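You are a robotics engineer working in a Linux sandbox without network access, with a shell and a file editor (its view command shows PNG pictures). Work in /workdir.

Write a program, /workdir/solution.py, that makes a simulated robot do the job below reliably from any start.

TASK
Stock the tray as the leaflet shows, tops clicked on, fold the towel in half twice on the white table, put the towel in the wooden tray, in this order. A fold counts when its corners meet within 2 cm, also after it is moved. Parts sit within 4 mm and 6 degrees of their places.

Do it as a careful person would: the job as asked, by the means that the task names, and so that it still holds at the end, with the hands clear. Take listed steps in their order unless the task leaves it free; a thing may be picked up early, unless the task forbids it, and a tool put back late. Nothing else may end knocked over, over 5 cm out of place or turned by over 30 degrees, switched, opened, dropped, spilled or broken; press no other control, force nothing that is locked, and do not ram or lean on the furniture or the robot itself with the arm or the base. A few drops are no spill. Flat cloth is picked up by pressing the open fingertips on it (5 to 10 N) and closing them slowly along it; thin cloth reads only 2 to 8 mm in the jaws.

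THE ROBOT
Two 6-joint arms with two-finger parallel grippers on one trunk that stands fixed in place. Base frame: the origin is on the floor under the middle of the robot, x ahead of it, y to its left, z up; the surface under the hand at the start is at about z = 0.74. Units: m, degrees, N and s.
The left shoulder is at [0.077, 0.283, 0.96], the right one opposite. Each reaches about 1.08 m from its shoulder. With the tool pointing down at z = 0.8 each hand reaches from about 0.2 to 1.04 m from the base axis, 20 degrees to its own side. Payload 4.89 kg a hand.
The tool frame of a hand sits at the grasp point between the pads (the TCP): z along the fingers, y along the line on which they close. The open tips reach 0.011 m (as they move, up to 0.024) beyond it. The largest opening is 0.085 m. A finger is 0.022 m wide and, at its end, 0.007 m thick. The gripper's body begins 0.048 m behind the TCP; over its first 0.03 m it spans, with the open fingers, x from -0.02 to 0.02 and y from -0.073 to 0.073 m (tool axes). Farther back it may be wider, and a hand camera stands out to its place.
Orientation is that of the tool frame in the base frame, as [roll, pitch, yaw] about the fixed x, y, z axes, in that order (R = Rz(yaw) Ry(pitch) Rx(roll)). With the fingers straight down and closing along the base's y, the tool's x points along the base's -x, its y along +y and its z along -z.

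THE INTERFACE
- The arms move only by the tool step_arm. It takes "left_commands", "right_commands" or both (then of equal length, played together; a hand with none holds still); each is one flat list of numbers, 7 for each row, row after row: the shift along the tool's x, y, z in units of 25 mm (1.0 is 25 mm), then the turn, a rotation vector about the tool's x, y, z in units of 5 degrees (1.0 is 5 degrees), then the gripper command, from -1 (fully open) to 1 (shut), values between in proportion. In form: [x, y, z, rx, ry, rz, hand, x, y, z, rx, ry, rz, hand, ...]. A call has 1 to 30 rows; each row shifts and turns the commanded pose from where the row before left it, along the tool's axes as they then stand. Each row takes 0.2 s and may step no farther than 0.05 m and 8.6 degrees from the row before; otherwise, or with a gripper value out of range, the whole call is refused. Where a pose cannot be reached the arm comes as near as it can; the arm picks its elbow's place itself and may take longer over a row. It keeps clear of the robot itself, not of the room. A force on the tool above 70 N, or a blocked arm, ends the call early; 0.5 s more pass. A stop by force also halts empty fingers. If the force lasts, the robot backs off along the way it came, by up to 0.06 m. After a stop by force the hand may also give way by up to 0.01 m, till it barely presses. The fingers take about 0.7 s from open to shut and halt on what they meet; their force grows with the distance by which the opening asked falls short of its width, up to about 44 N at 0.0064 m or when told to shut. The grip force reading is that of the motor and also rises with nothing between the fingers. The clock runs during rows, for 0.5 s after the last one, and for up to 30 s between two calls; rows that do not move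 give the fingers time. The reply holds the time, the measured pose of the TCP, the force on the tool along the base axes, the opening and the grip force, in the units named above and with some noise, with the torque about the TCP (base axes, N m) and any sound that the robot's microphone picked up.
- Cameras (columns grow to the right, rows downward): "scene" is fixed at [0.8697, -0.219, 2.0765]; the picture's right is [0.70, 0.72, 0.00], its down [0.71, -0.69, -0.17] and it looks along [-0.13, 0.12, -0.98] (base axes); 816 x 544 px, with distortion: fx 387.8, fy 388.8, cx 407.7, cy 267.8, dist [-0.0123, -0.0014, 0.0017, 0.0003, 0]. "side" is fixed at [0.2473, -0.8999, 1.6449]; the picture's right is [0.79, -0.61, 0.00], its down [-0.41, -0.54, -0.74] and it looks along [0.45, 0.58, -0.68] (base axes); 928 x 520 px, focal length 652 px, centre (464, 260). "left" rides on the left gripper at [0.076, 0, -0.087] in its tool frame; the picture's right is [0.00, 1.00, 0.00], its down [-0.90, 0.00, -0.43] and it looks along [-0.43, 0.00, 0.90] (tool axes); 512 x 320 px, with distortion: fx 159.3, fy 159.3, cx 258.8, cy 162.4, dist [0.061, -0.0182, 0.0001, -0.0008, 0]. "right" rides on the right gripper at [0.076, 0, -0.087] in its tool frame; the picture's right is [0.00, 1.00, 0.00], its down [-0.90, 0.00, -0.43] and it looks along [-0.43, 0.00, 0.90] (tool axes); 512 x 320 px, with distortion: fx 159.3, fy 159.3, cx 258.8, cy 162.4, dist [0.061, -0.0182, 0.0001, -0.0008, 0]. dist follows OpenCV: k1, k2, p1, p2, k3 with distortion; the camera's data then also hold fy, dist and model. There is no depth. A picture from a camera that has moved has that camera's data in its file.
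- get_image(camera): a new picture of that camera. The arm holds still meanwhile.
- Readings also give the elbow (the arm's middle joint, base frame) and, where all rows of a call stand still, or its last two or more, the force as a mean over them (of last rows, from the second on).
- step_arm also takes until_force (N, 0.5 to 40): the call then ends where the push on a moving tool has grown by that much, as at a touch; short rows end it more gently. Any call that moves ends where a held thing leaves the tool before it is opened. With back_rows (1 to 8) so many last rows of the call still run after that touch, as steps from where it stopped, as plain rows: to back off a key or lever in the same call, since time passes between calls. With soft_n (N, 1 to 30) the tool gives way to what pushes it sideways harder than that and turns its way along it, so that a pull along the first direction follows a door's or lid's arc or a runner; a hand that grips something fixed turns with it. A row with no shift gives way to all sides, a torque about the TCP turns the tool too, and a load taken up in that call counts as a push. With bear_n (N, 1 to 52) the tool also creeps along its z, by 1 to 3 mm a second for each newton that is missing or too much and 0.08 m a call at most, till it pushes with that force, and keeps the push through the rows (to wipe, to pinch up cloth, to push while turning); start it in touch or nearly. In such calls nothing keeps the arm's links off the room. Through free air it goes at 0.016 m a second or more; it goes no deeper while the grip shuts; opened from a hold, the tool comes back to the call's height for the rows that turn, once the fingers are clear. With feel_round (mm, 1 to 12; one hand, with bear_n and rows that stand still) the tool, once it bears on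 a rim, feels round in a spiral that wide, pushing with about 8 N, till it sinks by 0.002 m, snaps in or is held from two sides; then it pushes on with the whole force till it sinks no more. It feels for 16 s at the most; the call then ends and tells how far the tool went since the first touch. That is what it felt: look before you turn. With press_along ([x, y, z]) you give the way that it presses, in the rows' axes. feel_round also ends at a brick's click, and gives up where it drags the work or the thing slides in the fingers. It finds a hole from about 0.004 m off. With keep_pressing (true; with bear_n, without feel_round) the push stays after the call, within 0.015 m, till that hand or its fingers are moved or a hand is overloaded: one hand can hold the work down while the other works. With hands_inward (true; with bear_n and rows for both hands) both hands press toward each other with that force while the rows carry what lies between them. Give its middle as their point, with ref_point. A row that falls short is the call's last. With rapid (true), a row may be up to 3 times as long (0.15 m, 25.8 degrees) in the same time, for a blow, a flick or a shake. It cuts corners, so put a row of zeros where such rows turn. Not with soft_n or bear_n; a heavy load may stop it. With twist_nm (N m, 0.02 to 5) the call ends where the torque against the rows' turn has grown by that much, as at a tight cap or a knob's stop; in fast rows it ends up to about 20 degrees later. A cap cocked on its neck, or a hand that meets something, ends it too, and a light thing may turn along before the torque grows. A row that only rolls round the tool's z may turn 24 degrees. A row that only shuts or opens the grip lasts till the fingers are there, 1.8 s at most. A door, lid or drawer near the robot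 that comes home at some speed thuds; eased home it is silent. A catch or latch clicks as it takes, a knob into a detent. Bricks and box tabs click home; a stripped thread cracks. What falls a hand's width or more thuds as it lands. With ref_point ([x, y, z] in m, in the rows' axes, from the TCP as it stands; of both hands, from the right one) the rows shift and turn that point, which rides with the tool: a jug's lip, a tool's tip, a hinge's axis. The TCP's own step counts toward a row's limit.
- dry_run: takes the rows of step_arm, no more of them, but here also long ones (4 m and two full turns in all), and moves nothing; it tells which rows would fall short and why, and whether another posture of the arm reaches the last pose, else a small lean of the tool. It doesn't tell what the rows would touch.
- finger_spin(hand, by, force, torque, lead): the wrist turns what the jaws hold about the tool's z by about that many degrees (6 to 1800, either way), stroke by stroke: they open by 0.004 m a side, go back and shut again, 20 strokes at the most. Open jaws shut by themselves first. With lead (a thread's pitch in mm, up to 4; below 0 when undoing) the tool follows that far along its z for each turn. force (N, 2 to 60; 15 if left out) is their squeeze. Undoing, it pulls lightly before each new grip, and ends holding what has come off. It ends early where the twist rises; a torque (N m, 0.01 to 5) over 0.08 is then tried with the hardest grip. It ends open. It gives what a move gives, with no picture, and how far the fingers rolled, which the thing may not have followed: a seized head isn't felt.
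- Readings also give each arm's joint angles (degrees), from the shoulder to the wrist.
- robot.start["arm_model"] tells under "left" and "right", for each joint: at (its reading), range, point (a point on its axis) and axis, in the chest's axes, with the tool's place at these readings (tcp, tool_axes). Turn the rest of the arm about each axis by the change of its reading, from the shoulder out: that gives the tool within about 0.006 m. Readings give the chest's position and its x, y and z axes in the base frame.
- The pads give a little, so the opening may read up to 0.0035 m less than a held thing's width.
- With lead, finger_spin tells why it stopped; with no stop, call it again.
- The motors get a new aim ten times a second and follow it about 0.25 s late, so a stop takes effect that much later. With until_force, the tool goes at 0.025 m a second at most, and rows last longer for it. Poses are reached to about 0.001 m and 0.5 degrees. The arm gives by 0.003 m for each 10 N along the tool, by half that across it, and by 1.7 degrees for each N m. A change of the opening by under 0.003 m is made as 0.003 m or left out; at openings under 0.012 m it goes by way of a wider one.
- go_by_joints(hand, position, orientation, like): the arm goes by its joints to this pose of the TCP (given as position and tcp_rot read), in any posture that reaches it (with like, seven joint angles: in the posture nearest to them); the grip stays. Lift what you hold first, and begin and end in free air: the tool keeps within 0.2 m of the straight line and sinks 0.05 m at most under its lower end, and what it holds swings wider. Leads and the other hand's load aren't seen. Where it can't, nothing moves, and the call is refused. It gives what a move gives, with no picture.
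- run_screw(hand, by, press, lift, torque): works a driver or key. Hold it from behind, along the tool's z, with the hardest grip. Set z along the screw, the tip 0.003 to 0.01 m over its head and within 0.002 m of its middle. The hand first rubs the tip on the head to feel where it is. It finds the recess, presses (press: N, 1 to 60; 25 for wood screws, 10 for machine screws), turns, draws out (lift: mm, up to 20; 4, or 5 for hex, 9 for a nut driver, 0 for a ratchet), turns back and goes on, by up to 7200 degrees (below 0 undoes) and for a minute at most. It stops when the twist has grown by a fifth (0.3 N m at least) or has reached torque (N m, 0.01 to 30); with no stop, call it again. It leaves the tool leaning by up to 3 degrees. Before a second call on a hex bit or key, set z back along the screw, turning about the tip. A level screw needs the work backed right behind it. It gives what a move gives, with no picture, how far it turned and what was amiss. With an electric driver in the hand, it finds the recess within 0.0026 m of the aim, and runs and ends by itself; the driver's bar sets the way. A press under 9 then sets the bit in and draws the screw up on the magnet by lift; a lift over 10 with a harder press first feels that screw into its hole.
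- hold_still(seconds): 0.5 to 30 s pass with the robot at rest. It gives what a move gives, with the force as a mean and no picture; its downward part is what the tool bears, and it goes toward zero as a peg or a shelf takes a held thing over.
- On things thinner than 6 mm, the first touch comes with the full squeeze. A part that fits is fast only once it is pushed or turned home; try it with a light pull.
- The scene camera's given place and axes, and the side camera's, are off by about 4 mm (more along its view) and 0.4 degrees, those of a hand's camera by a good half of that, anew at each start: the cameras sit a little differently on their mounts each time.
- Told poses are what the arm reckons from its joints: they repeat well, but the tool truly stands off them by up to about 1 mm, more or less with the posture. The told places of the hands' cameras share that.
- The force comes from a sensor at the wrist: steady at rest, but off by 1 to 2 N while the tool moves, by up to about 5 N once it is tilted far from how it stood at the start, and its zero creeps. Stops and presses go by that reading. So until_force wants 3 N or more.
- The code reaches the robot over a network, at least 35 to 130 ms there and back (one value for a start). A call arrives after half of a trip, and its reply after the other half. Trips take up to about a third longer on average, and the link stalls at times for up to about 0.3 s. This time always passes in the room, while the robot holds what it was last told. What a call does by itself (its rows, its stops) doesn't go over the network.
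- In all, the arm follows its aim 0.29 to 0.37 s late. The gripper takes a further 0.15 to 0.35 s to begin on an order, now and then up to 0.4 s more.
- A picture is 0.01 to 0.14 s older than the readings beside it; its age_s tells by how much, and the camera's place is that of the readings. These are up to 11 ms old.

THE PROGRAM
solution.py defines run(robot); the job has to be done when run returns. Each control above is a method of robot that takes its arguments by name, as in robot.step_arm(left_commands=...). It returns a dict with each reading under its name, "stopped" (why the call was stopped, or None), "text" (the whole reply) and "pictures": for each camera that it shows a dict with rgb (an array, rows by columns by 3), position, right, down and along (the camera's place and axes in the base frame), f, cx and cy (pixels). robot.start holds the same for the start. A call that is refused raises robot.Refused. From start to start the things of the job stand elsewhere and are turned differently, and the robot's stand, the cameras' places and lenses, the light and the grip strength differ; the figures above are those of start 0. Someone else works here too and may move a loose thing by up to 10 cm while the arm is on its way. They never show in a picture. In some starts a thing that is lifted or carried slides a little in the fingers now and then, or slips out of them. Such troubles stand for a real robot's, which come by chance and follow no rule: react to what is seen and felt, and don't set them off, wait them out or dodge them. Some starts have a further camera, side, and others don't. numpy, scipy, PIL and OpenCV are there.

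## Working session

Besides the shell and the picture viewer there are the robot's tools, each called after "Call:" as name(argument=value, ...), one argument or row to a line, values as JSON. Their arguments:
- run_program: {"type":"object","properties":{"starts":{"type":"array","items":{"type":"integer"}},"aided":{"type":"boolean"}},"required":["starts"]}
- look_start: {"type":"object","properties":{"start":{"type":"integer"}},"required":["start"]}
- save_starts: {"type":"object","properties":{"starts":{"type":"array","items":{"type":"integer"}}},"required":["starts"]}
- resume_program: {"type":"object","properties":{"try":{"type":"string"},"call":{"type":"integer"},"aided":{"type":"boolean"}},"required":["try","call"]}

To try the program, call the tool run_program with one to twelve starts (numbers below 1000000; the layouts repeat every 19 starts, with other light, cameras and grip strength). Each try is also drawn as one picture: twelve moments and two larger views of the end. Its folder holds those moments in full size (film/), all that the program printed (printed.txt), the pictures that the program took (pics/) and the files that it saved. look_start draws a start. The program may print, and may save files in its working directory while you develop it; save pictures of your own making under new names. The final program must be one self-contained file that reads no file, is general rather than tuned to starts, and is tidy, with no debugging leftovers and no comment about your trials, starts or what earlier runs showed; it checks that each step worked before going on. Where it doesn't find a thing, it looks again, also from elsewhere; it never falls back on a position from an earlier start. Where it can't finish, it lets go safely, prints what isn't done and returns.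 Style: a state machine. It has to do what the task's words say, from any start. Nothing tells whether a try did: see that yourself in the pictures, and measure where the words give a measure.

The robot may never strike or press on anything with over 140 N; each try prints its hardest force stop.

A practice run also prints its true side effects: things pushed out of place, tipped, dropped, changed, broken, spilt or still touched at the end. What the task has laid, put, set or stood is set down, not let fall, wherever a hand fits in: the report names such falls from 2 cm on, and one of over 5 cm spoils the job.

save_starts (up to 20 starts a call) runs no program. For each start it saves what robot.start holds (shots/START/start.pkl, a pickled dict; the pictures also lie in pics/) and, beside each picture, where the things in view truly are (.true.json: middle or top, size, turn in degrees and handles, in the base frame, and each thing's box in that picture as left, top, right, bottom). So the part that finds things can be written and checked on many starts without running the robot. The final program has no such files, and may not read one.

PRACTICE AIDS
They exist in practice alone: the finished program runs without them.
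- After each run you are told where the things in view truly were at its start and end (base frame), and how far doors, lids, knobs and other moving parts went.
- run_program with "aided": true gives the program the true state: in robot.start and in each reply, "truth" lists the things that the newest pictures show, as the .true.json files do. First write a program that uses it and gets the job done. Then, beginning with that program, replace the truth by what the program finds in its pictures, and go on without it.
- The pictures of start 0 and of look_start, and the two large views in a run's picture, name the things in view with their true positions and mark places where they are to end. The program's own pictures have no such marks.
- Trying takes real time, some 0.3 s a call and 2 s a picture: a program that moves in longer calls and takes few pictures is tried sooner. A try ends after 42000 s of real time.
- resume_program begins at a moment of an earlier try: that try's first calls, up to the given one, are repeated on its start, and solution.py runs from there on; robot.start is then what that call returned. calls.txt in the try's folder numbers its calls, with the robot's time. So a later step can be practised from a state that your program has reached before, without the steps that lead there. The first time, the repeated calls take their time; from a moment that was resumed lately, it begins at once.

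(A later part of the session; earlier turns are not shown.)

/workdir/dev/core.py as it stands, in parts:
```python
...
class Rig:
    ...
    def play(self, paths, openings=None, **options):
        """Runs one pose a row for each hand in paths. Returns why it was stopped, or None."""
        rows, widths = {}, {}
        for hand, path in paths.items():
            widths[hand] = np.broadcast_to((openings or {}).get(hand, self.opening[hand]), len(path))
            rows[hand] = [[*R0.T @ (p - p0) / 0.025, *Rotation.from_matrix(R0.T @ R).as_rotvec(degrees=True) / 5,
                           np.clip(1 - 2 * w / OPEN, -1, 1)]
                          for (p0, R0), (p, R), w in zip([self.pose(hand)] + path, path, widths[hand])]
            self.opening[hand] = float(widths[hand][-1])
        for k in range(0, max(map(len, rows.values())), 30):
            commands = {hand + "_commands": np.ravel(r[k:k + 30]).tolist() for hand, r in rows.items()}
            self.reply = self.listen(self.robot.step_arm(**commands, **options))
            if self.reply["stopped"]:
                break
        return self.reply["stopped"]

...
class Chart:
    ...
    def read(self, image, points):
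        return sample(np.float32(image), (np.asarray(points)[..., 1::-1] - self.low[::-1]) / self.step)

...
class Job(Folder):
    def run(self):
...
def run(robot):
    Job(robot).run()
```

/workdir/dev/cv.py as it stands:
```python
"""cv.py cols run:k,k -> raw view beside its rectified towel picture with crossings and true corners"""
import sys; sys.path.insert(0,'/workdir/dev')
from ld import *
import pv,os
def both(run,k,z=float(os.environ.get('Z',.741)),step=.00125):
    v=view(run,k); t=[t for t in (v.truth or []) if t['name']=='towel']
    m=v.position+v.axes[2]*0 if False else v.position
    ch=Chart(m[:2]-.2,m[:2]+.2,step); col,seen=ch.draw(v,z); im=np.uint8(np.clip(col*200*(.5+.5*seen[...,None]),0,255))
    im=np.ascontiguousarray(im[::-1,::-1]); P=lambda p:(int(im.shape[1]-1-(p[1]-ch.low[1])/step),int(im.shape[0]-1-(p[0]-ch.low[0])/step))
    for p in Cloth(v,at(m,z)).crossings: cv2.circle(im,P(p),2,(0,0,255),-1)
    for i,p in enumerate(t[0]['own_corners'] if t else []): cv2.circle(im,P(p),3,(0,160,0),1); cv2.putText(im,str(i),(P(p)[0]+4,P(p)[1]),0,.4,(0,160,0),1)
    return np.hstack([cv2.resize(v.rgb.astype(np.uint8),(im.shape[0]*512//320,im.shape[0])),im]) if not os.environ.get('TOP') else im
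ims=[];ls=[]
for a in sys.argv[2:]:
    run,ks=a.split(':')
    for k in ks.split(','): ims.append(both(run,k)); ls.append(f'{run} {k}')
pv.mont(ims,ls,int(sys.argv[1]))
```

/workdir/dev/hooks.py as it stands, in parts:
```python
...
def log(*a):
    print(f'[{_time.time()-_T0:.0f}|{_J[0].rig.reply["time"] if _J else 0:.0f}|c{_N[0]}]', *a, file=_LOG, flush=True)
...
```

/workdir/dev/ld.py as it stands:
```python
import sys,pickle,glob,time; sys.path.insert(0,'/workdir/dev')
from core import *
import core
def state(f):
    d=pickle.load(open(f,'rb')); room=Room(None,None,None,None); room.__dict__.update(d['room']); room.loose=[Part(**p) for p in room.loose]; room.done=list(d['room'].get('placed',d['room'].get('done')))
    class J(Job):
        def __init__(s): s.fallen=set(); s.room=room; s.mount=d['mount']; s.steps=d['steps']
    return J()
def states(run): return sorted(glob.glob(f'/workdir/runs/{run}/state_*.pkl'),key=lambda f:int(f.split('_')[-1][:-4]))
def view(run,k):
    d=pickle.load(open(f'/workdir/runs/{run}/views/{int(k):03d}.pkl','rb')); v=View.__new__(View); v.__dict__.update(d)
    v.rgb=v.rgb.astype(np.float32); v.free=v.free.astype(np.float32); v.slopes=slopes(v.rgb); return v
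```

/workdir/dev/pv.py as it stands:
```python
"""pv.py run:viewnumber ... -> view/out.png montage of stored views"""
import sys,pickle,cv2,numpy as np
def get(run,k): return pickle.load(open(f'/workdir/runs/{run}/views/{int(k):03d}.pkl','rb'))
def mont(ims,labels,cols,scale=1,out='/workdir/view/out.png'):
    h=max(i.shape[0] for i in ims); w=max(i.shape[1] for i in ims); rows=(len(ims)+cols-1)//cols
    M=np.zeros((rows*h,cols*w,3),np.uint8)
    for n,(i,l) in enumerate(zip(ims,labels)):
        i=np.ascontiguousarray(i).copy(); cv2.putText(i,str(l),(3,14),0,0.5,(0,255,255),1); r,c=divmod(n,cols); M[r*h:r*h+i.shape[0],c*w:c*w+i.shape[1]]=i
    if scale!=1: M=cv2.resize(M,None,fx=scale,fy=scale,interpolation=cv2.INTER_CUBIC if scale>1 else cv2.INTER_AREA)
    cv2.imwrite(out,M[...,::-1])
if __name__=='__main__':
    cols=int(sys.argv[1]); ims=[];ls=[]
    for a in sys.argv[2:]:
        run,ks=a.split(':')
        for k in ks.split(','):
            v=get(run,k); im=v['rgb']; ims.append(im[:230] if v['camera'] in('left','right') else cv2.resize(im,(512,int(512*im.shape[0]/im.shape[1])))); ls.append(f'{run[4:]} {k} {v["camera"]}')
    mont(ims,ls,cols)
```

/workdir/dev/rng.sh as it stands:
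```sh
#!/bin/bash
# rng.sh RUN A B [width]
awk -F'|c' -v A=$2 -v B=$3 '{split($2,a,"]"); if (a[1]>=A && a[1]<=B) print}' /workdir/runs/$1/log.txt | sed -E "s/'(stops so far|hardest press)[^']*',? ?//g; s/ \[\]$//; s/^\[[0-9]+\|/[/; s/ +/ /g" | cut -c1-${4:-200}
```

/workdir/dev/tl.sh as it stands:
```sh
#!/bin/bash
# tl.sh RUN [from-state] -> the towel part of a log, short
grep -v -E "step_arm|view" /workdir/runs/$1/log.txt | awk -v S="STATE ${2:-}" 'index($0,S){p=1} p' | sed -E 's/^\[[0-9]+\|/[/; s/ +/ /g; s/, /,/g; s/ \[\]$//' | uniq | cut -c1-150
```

View /workdir/view/out.png

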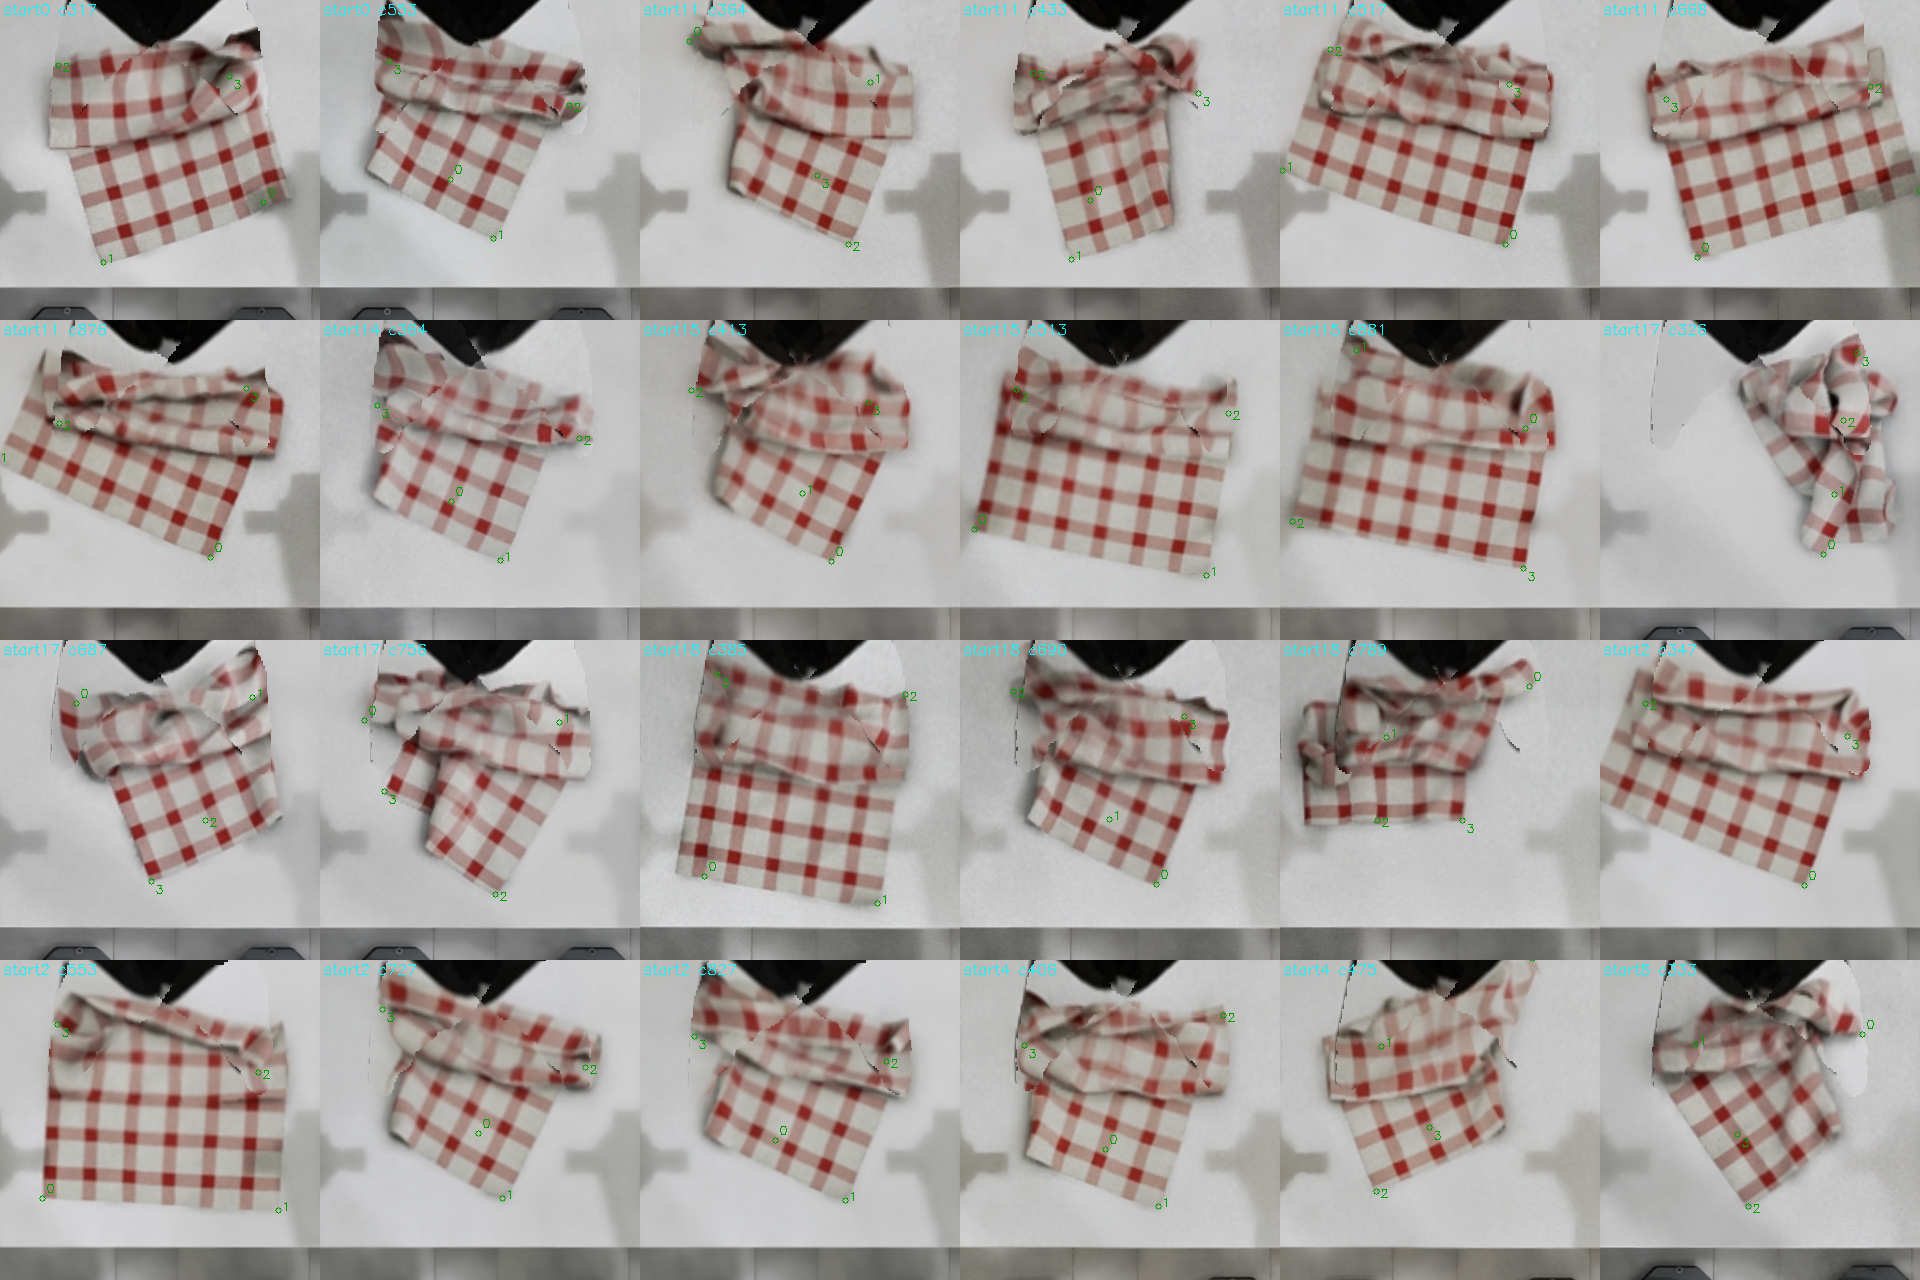

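```bash
cd /workdir && ls runs/017_start4 runs/017_start4/film | head -40; python - <<'E'
import re,glob,os
for f in sorted(glob.glob('runs/017_start*/log.txt')):
    L=open(f).read().split('\n'); run=f.split('/')[1]
    for i,l in enumerate(L):
        if 'STATE spread' in l:
            seg=[]
            for x in L[i+1:]:
                if 'STATE' in x and 'leave_flat' not in x and 'take_edge' not in x: break
                seg.append(x)
                if 'corner 225' in x: break
            before=[x for x in L[i-6:i] if 'TRUE' in x][-1]; pin=[x for x in L[i-8:i] if 'pinch' in x][-1].split('pinch')[1].split()
            s=' '.join(seg); st=re.search(r'stretch (\d+)',s); T=re.findall(r'TRUE (\S+) ?(L:c\d\[.*?\])? ?(R:c\d\[.*?\])?',s)
            cs=re.findall(r'corner (?:135|225) \[(\d+), (-?\d+)',s)
            g=lambda t:(t[1]+' '+t[2]).replace(', ',',')
            out=''
            if len(cs)==2:
                import numpy as np
                d=np.array(cs[0],float)-np.array(cs[1],float); out=f'gap {np.hypot(*d):.0f} skew {np.degrees(np.arctan2(d[0],d[1])):.0f}'
            print(run[9:],re.search(r'\|(c\d+)',l).group(1),'pinch',pin[0][0],pin[-1],'str',st and st.group(1),g(T[0]) if T else '',out)
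E
```

```text
runs/017_start4:
calls.txt
film
film.png
log.txt
pics
printed.txt
solution.py
state_109.pkl
state_128.pkl
state_146.pkl
state_160.pkl
state_175.pkl
state_186.pkl
state_208.pkl
state_22.pkl
state_221.pkl
state_244.pkl
state_253.pkl
state_269.pkl
state_284.pkl
state_297.pkl
state_313.pkl
state_317.pkl
state_330.pkl
state_346.pkl
state_350.pkl
state_36.pkl
state_365.pkl
state_378.pkl
state_394.pkl
state_406.pkl
state_410.pkl
state_418.pkl
state_434.pkl
state_447.pkl
state_463.pkl
state_475.pkl
state_479.pkl
state_488.pkl
0 c305 pinch l 1.7 str 223 L:c2[-2,-21,1] R:c3[2,0,-40] gap 247 skew -19
0 c541 pinch r 1.7 str 222 L:c3[26,0,-31] R:c2[20,16,-1] gap 118 skew 28
11 c352 pinch r 2.4 str 223 L:c0[21,0,-30] R:c1[-3,20,12] gap 137 skew 26
11 c421 pinch l 1.9 str 220 L:c2[-7,-11,1] R:c3[11,1,11] gap 131 skew -21
11 c505 pinch r 2.4 str 223 L:c2[35,1,-19] R:c3[-1,15,15] gap 288 skew 19
11 c656 pinch l 2.4 str 227 L:c3[2,-15,6] R:c2[30,0,-20] gap 290 skew -17
11 c864 pinch r 2.4 str 241 L:c2[24,-14,0] R:c3[-2,19,13] gap 252 skew 24
14 c319 pinch l 1.5 str None  
14 c352 pinch r 1.5 str 228 L:c3[26,1,-22] R:c2[1,28,-1] gap 137 skew 20
15 c401 pinch r 2.0 str 210 L:c2[28,0,-40] R:c3[0,22,10] gap 104 skew 28
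15 c501 pinch r 3.5 str 237 L:c3[19,0,-11] R:c2[18,19,-2] gap 293 skew 12
15 c869 pinch r 2.0 str 199 L:c1[-24,-7,-51] R:c0[23,8,16] gap 293 skew 12
17 c314 pinch l 2.3 str 229 L:c3[-178,-172,36] R:c3[22,0,-21] gap 177 skew 32
17 c443 pinch l 3.6 str 318  
17 c675 pinch l 1.6 str 198 L:c0[0,-16,20] R:c1[24,1,-31] gap 152 skew -25
17 c744 pinch r 3.6 str 221 L:c0[27,0,-24] R:c1[10,17,0] gap 35 skew 18
18 c373 pinch r 1.6 str 225 L:c3[13,0,-8] R:c2[-6,20,0] gap 259 skew 9
18 c584 pinch l 11.5 str 319  
18 c678 pinch r 1.9 str 185 L:c2[17,1,-62] R:c3[1,18,15] gap 140 skew 26
18 c777 pinch l 2.9 str 192 L:c1[-4,-21,33] R:c0[18,-1,-12] gap 192 skew -2
2 c335 pinch r 2.3 str 226 L:c2[35,0,-15] R:c3[3,16,7] gap 255 skew 23
2 c541 pinch r 3.9 str 220 L:c3[22,0,10] R:c2[29,16,4] gap 291 skew 3
2 c715 pinch r 2.1 str 248 L:c3[-7,0,-31] R:c2[9,16,5] gap 48 skew -6
2 c815 pinch r 2.1 str 214 L:c3[23,0,-38] R:c2[17,19,5] gap 179 skew 26
4 c313 pinch r 1.3 str None  
4 c346 pinch l 1.6 str None  
4 c394 pinch r 1.3 str 232 L:c3[28,1,-12] R:c2[0,12,22] gap 112 skew 15
4 c463 pinch l 1.9 str 216 L:c1[-13,-28,22] R:c0[15,0,-52] gap 123 skew -26
8 c321 pinch l 1.9 str 215 L:c1[-1,-18,12] R:c0[22,0,-21] gap 41 skew -22
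8 c390 pinch r 1.7 str None  
8 c421 pinch l 1.7 str None  
8 c527 pinch r 1.9 str 201 L:c1[29,-1,-43] R:c0[-11,15,9] gap 291 skew 15
9 c344 pinch l 2.2 str 220 L:c1[-2,-17,14] R:c0[28,0,-30] gap 137 skew -24
9 c413 pinch r 1.5 str 223 L:c1[37,-19,-14] R:c0[16,11,15] 
9 c471 pinch r 1.5 str 258 L:c1[33,-26,15] R:c0[13,12,17] 
9 c544 pinch l 1.9 str 233 L:c2[-14,-18,2] R:c3[26,2,-12] gap 290 skew -13
```

```bash
cd /workdir && for a in "017_start4 314 316" "017_start4 347 349" "017_start14 320 322" "017_start8 391 393" "017_start8 422 424" "017_start9 414 423" "017_start9 472 481"; do echo $a; dev/rng.sh $a | grep step_arm | sed -E 's/step_arm //; s/, /,/g' | cut -c1-210; done
```

```text
017_start4 314 316
[652|c314] 25 L [534.4,163.1,1255.0] F[-0.3,-0.5,0.1] w1.9 R [534.4,-26.2,1251.6] F[1.4,0.7,0.1] w1.3 
[658|c315] 19 {'until_force': 3} L [535.2,195.9,1255.0] F[0.0,-2.1,0.9] w2.6 R [534.4,-58.9,1252.0] F[1.6,1.8,0.3] w0.6 
[660|c316] 1 L [535.4,194.9,1254.9] F[0.0,-0.9,0.4] w1.9 R [534.1,-57.6,1251.9] F[1.3,0.2,0.3] w0.6 
017_start4 347 349
[722|c347] 24 L [533.7,163.4,1251.1] F[0.1,-0.9,-0.4] w1.3 R [534.5,-26.9,1253.3] F[1.3,0.6,-0.8] w1.6 
[727|c348] 19 {'until_force': 3} L [534.0,173.3,1250.4] F[0.2,0.0,0.2] w0.0 R [534.4,-37.1,1253.6] F[1.4,-0.6,0.2] w1.6 
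[729|c349] 1 L [534.2,171.3,1250.5] F[0.3,-0.2,0.0] w0.0 R [535.1,-35.1,1253.4] F[1.2,0.1,0.0] w1.6 
017_start14 320 322
[670|c320] 24 L [587.4,61.8,1251.8] F[0.6,0.5,0.1] w1.1 R [584.1,-128.2,1254.9] F[0.1,0.6,-0.2] w1.9 
[676|c321] 19 {'until_force': 3} L [587.7,81.6,1251.9] F[0.5,0.4,0.4] w0.0 R [585.0,-148.5,1255.0] F[-0.3,0.3,0.0] w1.9 ['stopped in row 6 (left hand): the held thing left the tool; t
[678|c322] 1 L [587.9,80.0,1252.1] F[0.4,0.2,0.5] w0.0 R [585.1,-146.5,1254.8] F[-0.3,0.0,0.1] w1.9 
017_start8 391 393
[799|c391] 26 L [483.5,161.7,1254.1] F[-0.1,0.1,-0.3] w1.9 R [485.4,-25.8,1252.3] F[0.5,-0.1,-0.6] w0.7 
[805|c392] 1 L [483.6,161.8,1253.9] F[-0.2,0.4,-0.4] w1.9 R [485.4,-25.7,1252.1] F[0.7,-0.3,-0.8] w0.7 
[806|c393] 18 L [729.4,128.1,1580.7] F[0.4,-1.4,-0.8] w1.9 R [603.6,19.8,1188.3] F[3.3,-2.2,-1.1] w85.2 
017_start8 422 424
[859|c422] 23 L [482.6,162.8,1251.8] F[-0.1,0.0,-0.3] w0.7 R [484.2,-27.1,1254.1] F[0.3,-0.5,-0.3] w1.9 
[865|c423] 1 L [482.8,162.7,1251.6] F[0.1,-0.1,-0.5] w0.7 R [484.4,-27.2,1253.9] F[0.5,-0.4,-0.4] w1.9 
[866|c424] 19 L [578.0,192.6,1188.9] F[0.4,-1.4,-0.2] w85.2 R [729.5,127.6,1530.0] F[3.7,-2.2,-1.5] w1.9 
017_start9 414 423
[872|c414] 26 L [634.7,113.3,1254.8] F[-0.4,-0.5,0.6] w1.5 R [636.2,-78.0,1251.8] F[1.0,-0.6,-1.4] w1.1 
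[878|c415] 19 {'until_force': 3} L [634.5,135.9,1254.6] F[0.3,-2.0,1.1] w1.9 R [636.2,-100.9,1251.3] F[0.0,0.6,-0.8] w1.1 
[880|c416] 1 L [634.6,133.6,1254.7] F[0.5,-0.7,1.3] w1.5 R [636.5,-99.4,1251.9] F[0.5,0.0,-0.2] w1.1 
[881|c417] 11 L [499.7,132.9,1244.4] F[-0.3,-1.0,0.6] w1.5 R [499.7,-98.9,1243.8] F[0.7,-0.9,-0.5] w1.1 
[884|c418] 30 L [652.9,132.8,876.6] F[-0.5,-1.6,0.9] w1.5 R [653.7,-99.9,876.4] F[0.5,0.3,-0.3] w1.1 
[891|c419] 13 L [820.8,133.2,795.9] F[-0.5,-0.8,1.0] w1.5 R [821.3,-100.5,795.4] F[-0.1,-0.5,0.0] w1.1 
[894|c420] 23 L [728.5,134.2,929.0] F[0.1,-1.0,0.4] w1.5 R [728.0,-98.5,928.2] F[0.6,-0.2,0.4] w1.1 
[899|c422] 12 L [809.7,133.8,777.3] F[-1.1,-1.4,4.4] w1.9 R [810.0,-99.9,777.1] F[-0.4,0.4,-0.5] w0.7 
[903|c423] 8 L [810.4,133.0,948.2] F[0.6,0.1,0.7] w1.9 R [810.1,-99.8,949.9] F[-0.7,-0.9,-1.4] w1.1 
017_start9 472 481
[990|c472] 25 L [634.4,112.1,1255.0] F[-0.5,-0.8,0.6] w1.5 R [634.9,-79.6,1251.2] F[0.1,0.1,-0.7] w1.1 
[995|c473] 19 {'until_force': 3} L [634.7,152.7,1254.8] F[-0.1,-2.8,1.2] w1.5 R [634.6,-118.8,1251.5] F[0.5,0.9,-0.8] w1.1 
[999|c474] 1 L [634.5,151.3,1254.7] F[0.2,-1.2,1.0] w1.5 R [635.1,-117.2,1252.3] F[-0.4,-0.1,-0.3] w1.1 
[1000|c475] 11 L [499.2,150.4,1244.4] F[-0.2,-1.2,1.1] w1.5 R [499.7,-116.9,1243.2] F[0.9,0.1,-0.2] w1.1 
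[1002|c476] 30 L [652.0,152.1,876.4] F[-0.4,-1.6,1.4] w1.5 R [653.5,-115.8,876.4] F[-0.3,-1.3,-1.0] w1.1 
[1009|c477] 13 L [819.3,153.2,795.0] F[-0.1,-1.6,1.7] w1.5 R [820.6,-115.3,795.0] F[0.4,-0.3,0.7] w1.1 
[1013|c478] 24 L [729.2,150.8,928.2] F[-0.1,-1.6,1.1] w1.5 R [728.6,-117.4,929.3] F[0.9,-0.6,-0.7] w1.1 
[1018|c480] 12 L [809.1,151.4,776.5] F[-0.3,-2.1,3.0] w1.5 R [809.4,-117.5,775.4] F[-0.9,1.2,0.5] w0.7 
[1021|c481] 8 L [809.2,150.7,949.1] F[0.4,-1.3,1.1] w1.5 R [809.0,-116.6,949.3] F[-1.0,-0.6,-0.4] w0.7 
```

```bash
cd /workdir && dev/tl.sh 017_start0 take_edge | head -24; dev/rng.sh 017_start0 335 342 | grep step_arm | sed -E 's/step_arm //; s/, /,/g' | cut -c1-170; dev/rng.sh 017_start0 557 566 | grep -E "step_arm|pinch" | sed -E 's/step_arm //; s/, /,/g' | cut -c1-170
```

```text
[665|c317] STATE take_edge
[668|c320] corner 135 [413,89,741] (0.039,0.0305) flaw 0 c1 err [-1,2,0]
[668|c320] corner 225 [492,-145,741] (0.039,0.015) flaw 7 c0 err [3,-32,0]
[678|c327] flattened 135 [382,160,741] near [377,158,741] c1 err [0,3,0]
[678|c327] flattened 225 [357,-89,741] near [365,-94,741] c0 err [-14,-29,9]
[687|c334] flattened 135 [366,139,741] near [365,141,741] c1 err [-3,2,9]
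[687|c334] flattened 225 [368,-111,741] near [371,-112,741] c0 err [-9,-32,0]
[700|c339] scoop False [2.0,0.0]
[708|c342] TRUE [[-2,-99,1],[-16,116,-13],[231,111,21],[159,-96,62]]
[708|c342] STATE take_edge
[712|c345] corner 135 [362,137,741] (0.039,0.0305) flaw 0 c1 err [-6,3,14]
[712|c345] corner 225 [376,-113,741] (0.039,0.015) flaw 12 c0 err [-6,-32,0]
[721|c352] flattened 135 [366,146,741] near [367,146,741] c1 err [-6,4,14]
[721|c352] flattened 225 [362,-106,741] near [366,-106,741] c0 err [-10,-33,1]
[729|c359] flattened 135 [365,143,741] near [367,145,741] c1 err [-6,3,14]
[729|c359] flattened 225 [365,-108,741] near [368,-108,741] c0 err [-10,-33,0]
[742|c364] scoop False [0.0,2.0]
[746|c367] TRUE [[-9,-96,1],[-17,119,-17],[227,113,21],[156,-94,62]]
[746|c367] STATE take_edge
[750|c370] corner 135 [373,139,741] (0.039,0.015) flaw 19 c1 err [6,2,18]
[750|c370] corner 225 [368,-110,741] (0.039,0.015) flaw 41 c0 err [-7,-32,0]
[758|c377] flattened 135 [367,140,741] near [364,145,741] c1 err [-1,2,24]
[758|c377] flattened 225 [366,-112,741] near [366,-110,741] c0 err [-8,-34,0]
[772|c382] scoop False [0.0,2.0]
[687|c335] 15 L [369.4,120.3,775.4] F[-3.4,0.1,1.6] w85.3 R [369.8,-92.2,775.8] F[-0.5,2.0,3.4] w85.3 
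[691|c336] 4 L [372.6,120.1,748.7] F[-3.0,0.3,1.2] w85.3 R [372.0,-91.3,749.1] F[-0.1,1.8,3.1] w85.3 ["left hand out of reach,approached as far as the arm can: row 3 (row
[692|c337] 14 {'until_force': 4} L [374.0,120.1,748.8] F[-2.9,0.2,1.2] w85.3 R [375.2,-91.3,748.7] F[-0.3,2.0,3.1] w85.3 
[696|c338] 8 L [415.4,120.0,785.9] F[-3.0,0.3,0.7] w85.3 R [414.1,-91.9,786.0] F[-0.6,2.5,3.6] w85.3 
[698|c339] 9 L [373.4,124.0,769.6] F[-2.8,0.2,1.3] w2.0 R [373.3,-95.1,769.9] F[-0.1,1.8,3.2] w0.0 
[700|c340] 4 L [385.1,122.8,778.3] F[-3.2,0.1,0.8] w29.9 R [385.1,-94.6,778.5] F[-0.8,2.2,3.0] w29.9 
[707|c341] 4 L [345.5,124.4,777.7] F[-2.7,0.3,1.2] w29.9 R [345.3,-95.1,778.3] F[0.0,2.4,3.0] w29.9 
[1123|c557] 1 L [489.4,188.3,949.9] F[-0.3,0.5,0.1] w29.6 R [489.2,-151.8,950.4] F[-0.7,-0.1,-0.1] w29.9 
[1124|c558] 4 L [583.6,237.8,1039.6] F[-0.2,0.3,0.2] w84.7 R [584.4,-202.9,1039.2] F[-1.0,0.0,-0.1] w85.3 
[1125|c562] 10 L [584.2,46.4,889.4] F[-0.5,0.6,0.0] w84.7 R [359.4,-499.7,1149.3] F[-0.6,0.7,-0.3] w85.3 
[1128|c563] 3 L [583.6,46.9,821.1] F[-0.4,0.7,0.3] w49.9 
[1130|c564] 17 {'until_force': 4} L [584.0,46.8,764.0] F[-0.4,0.6,2.0] w49.9 
[1134|c565] 11 {'bear_n': 7} L [584.2,46.5,766.9] F[-0.5,1.8,7.5] w0.0 
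[1137|c565] pinch left False [584,47] 0.0
[1137|c566] 8 L [584.9,46.9,947.2] F[0.1,0.1,-0.4] w0.0 R [359.4,-499.8,1149.3] F[-0.5,0.5,0.0] w85.3 
```

```bash
cd /workdir && grep -m1 "out of reach" runs/017_start0/log.txt | cut -c1-400; grep -c "out of reach" runs/017_start*/log.txt | tr '\n' ' '; echo; dev/tl.sh 017_start9 "take_edge" | awk '/c556/{p=1} p' | cut -c1-140; grep view runs/017_start9/log.txt | tail -5; grep view runs/017_start2/log.txt | awk -F'|c' '{print}' | grep -E "c65[0-9]|c66[0-2]"
```

```text
[1128|691|c336]     step_arm 4  L [372.6, 120.1, 748.7] F[-3.0, 0.3, 1.2] w85.3 R [372.0, -91.3, 749.1] F[-0.1, 1.8, 3.1] w85.3 ["left hand out of reach, approached as far as the arm can: row 3 (row 3: the arm would meet the robot's body; short by 0.011 m and 0.0 degrees)", "right hand out of reach, approached as far as the arm can: row 3 (row 3: the arm would meet the robot's body; short by 0.011
runs/017_start0/log.txt:6 runs/017_start11/log.txt:0 runs/017_start14/log.txt:1 runs/017_start15/log.txt:0 runs/017_start17/log.txt:0 runs/017_start18/log.txt:0 runs/017_start2/log.txt:0 runs/017_start4/log.txt:0 runs/017_start5/log.txt:0 runs/017_start7/log.txt:0 runs/017_start8/log.txt:6 runs/017_start9/log.txt:0 
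[1208|c556] TRUE [[125,-193,1],[61,89,1],[235,100,14],[268,-120,46]]
[1208|c556] STATE take_edge
[1211|c559] corner 135 [598,106,741] (0.039,0.0305) flaw 0 c1 err [2,0,0]
[1211|c559] corner 225 [661,-177,741] (0.0305,0.0075) flaw 0 c0 err [1,-1,0]
[1222|c566] flattened 135 [528,174,741] near [524,173,741] c1 err [0,0,1]
[1222|c566] flattened 225 [514,-119,741] near [518,-119,741] c0 err [-6,-6,14]
[1230|c573] flattened 135 [518,164,741] near [521,163,741] c1 err [-5,0,14]
[1230|c573] flattened 225 [519,-128,741] near [520,-127,741] c0 err [-4,-6,14]
[1242|c578] scoop True [1.9,1.9]
[1242|c579] TRUE [[-10,-133,28],[-13,139,32],[153,124,13],[131,-117,13]] L:c1[6,0,-31] R:c0[4,0,-24]
[1242|c579] STATE lay_out
[1250|c582] stretch 263
[1262|c586] TRUE [[285,-142,37],[283,147,38],[0,140,-117],[-9,-150,-118]] L:c1[7,0,-30] R:c0[4,1,-25]
[1262|c586] STATE fold_over
[1262|c587] flattened 45.0 [850,164,741] near [843,165,741] c1 err [32,0,-37]
[1262|c587] beyond [32,18]
[1262|c588] flattened -45.0 [853,-128,741] near [846,-130,741] c0 err [33,-3,-36]
[1262|c588] beyond [32,-14]
[1268|c591] corner 135 [593,161,741] (0.039,0.015) flaw 5 c2 err [-1,-1,0]
[1268|c591] corner 225 [590,-127,741] (0.015,0.0075) flaw 0 c3 err [1,1,-1]
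[1276|c595] TRUE [[60,-145,5],[58,144,1],[64,145,1],[56,-145,2]]
[1276|c595] STATE check_fold
[1280|c598] uppermost 135 [597,164,744] [39,30] flaw 6 c2 err [-2,2,3]
[1280|c598] uppermost 225 [595,-131,744] [30,8] flaw 0 c0 err [0,-3,-1]
[1280|c598] STATE turn_round
[1293|c603] TRUE [[34,108,6],[323,114,1],[325,109,1],[32,112,2]]
[1293|c603] STATE take_edge
[1295|c606] stacked 135 [565,129,744] [35,58] flaw 0.0 c3 err [-2,0,2]
[1295|c606] stacked 225 [567,-94,744] [58,40] flaw 0.0 c0 err [-1,-219,-2]
[1305|c613] flattened 135 [517,129,744] near [514,130,744] c3 err [-1,0,3]
[1305|c613] flattened 225 [516,-96,744] near [516,-95,744] c0 err [-3,-220,0]
[1316|c618] scoop True [2.2,2.2]
[1316|c619] TRUE [[-8,104,26],[274,111,1],[275,106,1],[-7,108,24]] L:c0[8,0,-22] R:c0[-193,2,32]
[1316|c619] STATE lay_out
[1322|c622] stretch 186
[1332|c626] TRUE [[285,107,32],[25,114,3],[23,108,4],[284,111,32]] L:c0[9,1,-21] R:c0[-199,-1,35]
[1332|c626] STATE fold_over
[1332|c627] flattened 45.0 [848,148,744] near [844,125,744] c3 err [29,20,-28]
[1332|c627] beyond [29,18]
[1332|c628] flattened -45.0 [853,-75,744] near [844,-92,744] c0 err [33,-199,-28]
[1332|c628] beyond [34,-19]
[1336|c631] stacked 135 [557,129,744] [20,41] flaw 0.2 c1 err [-3,-2,1]
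[1336|c631] stacked 225 [553,-94,744] [42,57] flaw 0.0 c2 err [-5,-219,0]
[1344|c635] TRUE [[30,110,7],[24,114,2],[23,107,3],[29,113,6]]
[1344|c635] STATE check_fold
[1348|c638] uppermost 135 [563,137,747] [35,58] flaw 8 c3 err [-1,7,1]
[1348|c638] uppermost 225 [562,-96,747] [58,40] flaw 0 c2 err [4,-220,4]
[1348|c638] STATE take_edge
[1349|c641] stacked 135 [557,131,747] [35,16] flaw 27.6 c1 err [-2,0,5]
[1349|c641] stacked 225 [554,-95,747] [19,43] flaw 36.8 c2 err [-4,-219,4]
[1359|c648] flattened 135 [516,131,747] near [517,130,747] c3 err [-7,4,0]
[1359|c648] flattened 225 [514,-96,747] near [517,-96,747] c2 err [-3,-218,11]
[1370|c653] scoop True [4.4,4.1]
[1370|c654] TRUE [[-3,105,23],[-4,104,21],[-6,99,24],[-3,107,22]] L:c1[9,-2,-15] R:c2[-188,3,35]
[1370|c654] STATE stow
[1388|c660] TRUE [[88,-275,16],[76,-275,9],[74,-281,9],[88,-273,13]]
[1388|c660] STATE check_tray
[1397|c664] TROUBLE in check_tray the towel does not lie folded in the tray
[3600|1359|c647]     view 168 left
[3600|1359|c648]     view 169 right
[3623|1370|c654]     view 170 scene
[3707|1388|c660]     view 171 scene
[3714|1397|c664]     view 172 right
[3340|1345|c651]     view 166 scene
[3428|1363|c657]     view 167 scene
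[3439|1372|c661]     view 168 right
```

```bash
cd /workdir && python dev/pv.py 3 017_start9:171,172 017_start2:167,168 017_start11:$(grep view runs/017_start11/log.txt | tail -1 | awk '{print $3}') && python - <<'E'
import cv2,numpy as np
a=cv2.imread('/workdir/view/out.png'); b=cv2.imread('/workdir/runs/017_start11/film.png'); print(a.shape,b.shape)
E
TOP=1 Z=.754 python dev/cv.py 2 017_start9:172 017_start2:168; cp view/out.png view/a.png; python dev/pv.py 2 017_start9:172 017_start2:168; python - <<'E'
import cv2,numpy as np
a=cv2.imread('/workdir/view/a.png'); b=cv2.imread('/workdir/view/out.png'); a=cv2.resize(a,(1024,512)); cv2.imwrite('/workdir/view/out.png',np.vstack([b,a]))
E
dev/rng.sh 017_start9 654 660 | grep step_arm | sed -E 's/step_arm //; s/, /,/g' | cut -c1-170;  dev/rng.sh 017_start11 1009 1014 | grep step_arm | sed -E 's/step_arm //; s/, /,/g' | cut -c1-270; grep -h -B1 -A3 "STATE stow" runs/017_start2/log.txt | grep TRUE;  grep -h -B1 "STATE check_tray" runs/017_start2/log.txt | grep TRUE
```

```text
(682, 1536, 3) (1000, 1280, 3)
[1370|c655] 15 L [706.1,114.7,949.9] F[0.4,-1.9,0.0] w4.1 R [704.6,-78.9,950.2] F[2.5,-1.4,-1.0] w4.1 
[1374|c656] 26 L [741.4,-267.6,932.1] F[-1.0,-1.7,0.9] w4.1 R [741.7,-462.5,931.4] F[3.1,-1.7,-1.3] w4.1 
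[1380|c657] 21 L [615.9,-266.2,780.6] F[-0.6,-1.5,3.9] w4.1 R [616.5,-463.7,779.2] F[5.1,-3.4,0.7] w4.1 
[1385|c658] 4 L [628.0,-266.9,787.3] F[-0.2,-1.3,0.0] w29.6 R [628.4,-463.2,786.9] F[4.3,-3.7,-0.6] w30.3 
[1387|c659] 3 L [595.5,-266.8,801.2] F[0.2,-1.6,0.6] w29.6 R [595.7,-462.9,801.3] F[4.9,-2.9,-0.8] w30.3 
[2064|c1010] 15 L [656.1,72.6,948.6] F[0.5,0.2,-0.3] w4.5 R [656.4,-126.0,951.8] F[-1.5,-0.5,-2.0] w4.0 
[2068|c1011] 26 L [694.2,-311.8,931.4] F[0.7,0.0,-0.3] w4.5 R [692.8,-509.7,933.1] F[-0.6,-0.2,-2.1] w4.0 
[2074|c1012] 21 L [566.6,-311.1,780.3] F[1.3,0.5,3.4] w4.5 R [567.1,-510.0,778.2] F[0.1,0.2,-1.2] w4.0 
[2079|c1013] 4 L [578.6,-312.2,786.9] F[1.1,0.1,-0.2] w30.4 R [579.3,-509.6,786.9] F[-0.3,0.3,-3.1] w30.1 
[3340|1345|c651]   TRUE [[-15,94,33],[-8,97,30],[-10,89,31],[-16,91,36]] L:c1[2, 2, -24] R:c2[-182, 0, 24]
[3428|1363|c657]   TRUE [[57,-295,49],[63,-291,50],[60,-299,47],[54,-298,50]]
```

View /workdir/view/out.png

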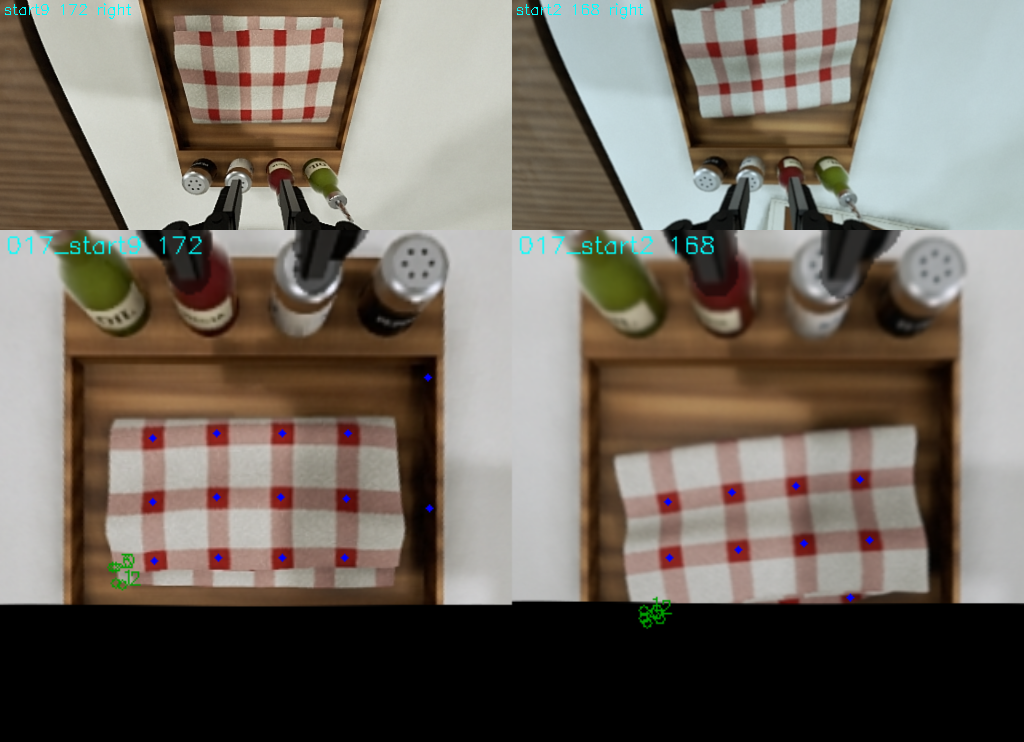

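```bash
cd /workdir && grep -h "out of reach" runs/017_start8/log.txt runs/017_start14/log.txt | sed -E 's/step_arm //; s/, /,/g; s/F\[[^]]*\]//g' | cut -c1-260; dev/tl.sh 017_start8 lay_diagonal | tail -24;  dev/tl.sh 017_start5 | tail -42 | cut -c1-200; dev/tl.sh 017_start7 | tail -28 | head -18
```

```text
[2920|1118|c558]     7  L [378.9,195.4,746.5]  w84.7 R [379.3,-58.0,739.8]  w84.7 ["left hand out of reach,approached as far as the arm can: row 4 (row 4: the arm would meet the robot's body; short by 0.007 m and 2.0 degrees)"]
[2924|1125|c560]     11  L [380.2,195.3,747.4]  w84.7 R [406.1,-58.9,745.4]  w84.7 ["left hand out of reach,approached as far as the arm can: row 1 (row 1: the arm would meet the robot's body; short by 0.004 m and 1.0 degrees)"]
[2932|1127|c562]     9  L [374.5,195.2,761.8]  w5.5 R [387.9,-60.6,755.1]  w40.8 ["left hand out of reach,approached as far as the arm can: row 1 (row 1: the arm would meet the robot's body; short by 0.01 m and 0.0 degrees)",'stopped in row 2 (right hand): the
[2936|1129|c563]     30  L [373.8,195.2,762.4]  w2.9 R [389.8,-60.0,778.6]  w84.7 ["left hand out of reach,approached as far as the arm can: row 1 (row 1: the arm would meet the robot's body; short by 0.027 m and 0.0 degrees)"]
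[2945|1133|c566] TROUBLE in take_tip the end of the hanging towel is out of reach
[2945|1133|c566] TROUBLE in take_tip the end of the hanging towel is out of reach
[835|582|c275]     1  L [708.8,110.8,1194.4]  w85.1 ["left hand out of reach,approached as far as the arm can: row 1 (row 1: the arm can't take that pose from this posture; short by 0.0 m and 4.0 degrees)"]
[1024|c511] STATE lay_diagonal
[1034|c514] stretch 482
[1044|c517] TRUE [[147,159,1],[266,311,130],[145,9,1],[266,-182,84]] L:c1[29,-1,-45] R:c3[29,-1,1]
[1044|c517] STATE take_flap
[1050|c523] corner 168.0 [526,224,742] (0.0305,0.0075) flaw 0 c0 err [2,-1,1]
[1058|c526] pinch right True [560,217,742] 1.9
[1058|c527] TRUE [[166,155,0],[270,314,69],[141,7,1],[375,-167,4]] L:c1[30,0,-44] R:c0[-2,11,0]
[1058|c527] STATE spread
[1067|c530] stretch 201
[1085|c535] TRUE [[190,-80,158],[174,133,201],[137,231,1],[61,-52,1]] L:c1[29,-1,-43] R:c0[-11,15,9]
[1085|c535] STATE leave_flat
[1092|c539] TRUE [[244,-106,6],[285,117,79],[136,232,1],[63,-50,1]]
[1092|c539] STATE take_edge
[1094|c542] corner 135 [519,300,741] (0.039,0.015) flaw 0 c2 err [-1,1,0]
[1094|c542] corner 225 [446,18,741] (0.015,0.0075) flaw 0 c3 err [-1,1,0]
[1106|c549] flattened 135 [367,200,741] near [369,206,741] c2 err [-3,-1,7]
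[1106|c549] flattened 225 [378,-91,741] near [376,-90,741] c3 err [0,-2,0]
[1114|c556] flattened 135 [370,214,741] near [369,216,741] c2 err [-2,-1,4]
[1114|c556] flattened 225 [367,-77,741] near [366,-80,741] c3 err [0,0,6]
[1126|c560] STATE regroup
[1129|c562] STATE hang
[1133|c565] TRUE [[149,-151,7],[128,109,7],[15,56,19],[-1,-82,12]] L:c2[16,-1,-5]
[1133|c565] STATE take_tip
[1133|c566] TROUBLE in take_tip the end of the hanging towel is out of reach
[235|c112] STATE pick [('pourer',1)]
[243|c116] examine right pourer True [641.8,-15.6,752.1] dir -81 score 0.54 err [-0.2,-0.2,0.3] tilt 94
[251|c120] STATE fit [('pourer',1)]
[252|c121] TROUBLE in fit a hand did not get where it should (stopped in row 1 (right hand): the held thing left the tool; the commanded pose is now t
[252|c121] STATE recover [('pourer',1)]
[253|c122] STATE survey [('pourer',1)]
[281|c142] examine left top True [927.2,444.1,740.0] dir 0 score 0.74 err [-0.8,1.1,0.5] tilt 0
[284|c144] examine left salt True [1024.2,258.4,740.0] dir 0 score 0.48 err [-0.8,0.4,0.0] tilt 0
[284|c144] inventory [('pepper',[830.6,358.5],0.81),('top',[717.2,346.8],0.47),('top',[927.2,444.1],0.74),('salt',[1024.2,258.4],0.48),('pourer',[642.
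[284|c144] STATE choose [('pourer',1)]
[284|c144] STATE pick [('pourer',1)]
[289|c147] examine right pourer True [642.7,-19.1,752.1] dir -80 score 0.54 err [0.2,0.3,0.3] tilt 94
[296|c151] STATE fit [('pourer',1)]
[309|c156] lower 2.4
[317|c160] STATE check [('pourer',1)]
[317|c160] STATE choose [('salt',2)]
[317|c160] STATE fetch [('salt',2)]
[319|c162] examine left salt True [1024.1,258.6,740.0] dir 0 score 0.49 err [-0.9,0.6,0.0] tilt 0
[328|c166] STATE hand_over [('salt',2)]
[334|c168] TROUBLE in hand_over a hand did not get where it should (stopped in row 7 (left hand): the held thing left the tool; the commanded pose is 
[334|c168] STATE recover [('salt',2)]
[335|c169] STATE survey [('salt',2)]
[355|c188] inventory [('pepper',[830.6,358.5],0.82),('top',[717.2,346.5],0.54),('top',[928.0,444.2],0.44),('salt',[601.3,566.4],0.46)] tray [ 0.7194 -
[355|c188] STATE choose [('salt',2)]
[355|c188] STATE fetch [('salt',2)]
[387|c192] examine left salt True [601.8,557.2,760.0] dir -179 score 0.45 err [-393.2,293.5,-10.0] tilt 0
[396|c196] TROUBLE in fetch the salt is not in the jaws
[396|c196] STATE recover [('salt',2)]
[397|c197] STATE survey [('salt',2)]
[417|c216] inventory [('pepper',[830.6,358.4],0.82),('top',[717.0,346.8],0.5),('top',[928.0,444.2],0.43),('salt',[601.3,568.0],0.45)] tray [ 0.7194 -0
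[417|c216] STATE choose [('salt',2)]
[417|c216] STATE fetch [('salt',2)]
[447|c220] examine left salt True [557.9,564.0,760.0] dir 93 score 0.46 err [-408.8,330.9,-10.0] tilt 0
[458|c224] TROUBLE in fetch the salt is not in the jaws
[458|c224] STATE recover [('salt',2)]
[460|c225] STATE survey [('salt',2)]
[509|c246] examine left top True [927.0,444.2,740.0] dir 0 score 0.73 err [-1.0,1.2,0.5] tilt 0
[509|c246] inventory [('pepper',[830.8,358.8],0.82),('top',[717.4,346.5],0.53),('top',[927.0,444.2],0.73),('salt',[601.4,566.8],0.42)] tray [ 0.7194 -
[509|c246] STATE choose [('salt',2)]
[509|c246] STATE fetch [('salt',2)]
[515|c251] examine left salt True [601.3,554.8,760.0] dir -179 score 0.44 err [-393.6,291.2,-10.0] tilt 0
[524|c255] TROUBLE in fetch the salt is not in the jaws
[499|c238] STATE fit [('top',2)]
[509|c242] lower 4.9
[517|c246] STATE check [('top',2)]
[517|c246] STATE choose [('top',3)]
[517|c246] STATE fetch [('top',3)]
[521|c248] examine left top True [914.7,335.8,740.0] dir 0 score 0.78 err [-0.3,0.8,0.5] tilt 0
[529|c252] STATE hand_over [('top',3)]
[540|c256] lower -0.3
[543|c258] STATE choose [('top',3)]
[543|c258] STATE pick [('top',3)]
[552|c263] examine right top True [696.1,-131.7,740.0] dir 0 score 0.73 err [0.1,-0.7,0.5] tilt 0
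[560|c267] STATE fit [('top',3)]
[563|c268] TROUBLE in fit a hand did not get where it should (stopped in row 11 (right hand): the held thing left the tool; the commanded pose is now 
[563|c268] STATE recover [('top',3)]
[564|c269] STATE survey [('top',3)]
[585|c287] inventory [('top',[727.7,-333.9],0.49)] tray [ 0.7692 -0.3654 -0.1539] table [ 0.9352 -0.0709] {'left': [2.7,1.9,-1.0,6.5,-4.7,-0.4],'right
[585|c287] STATE choose [('top',3)]
[585|c287] STATE fetch [('top',3)]
```

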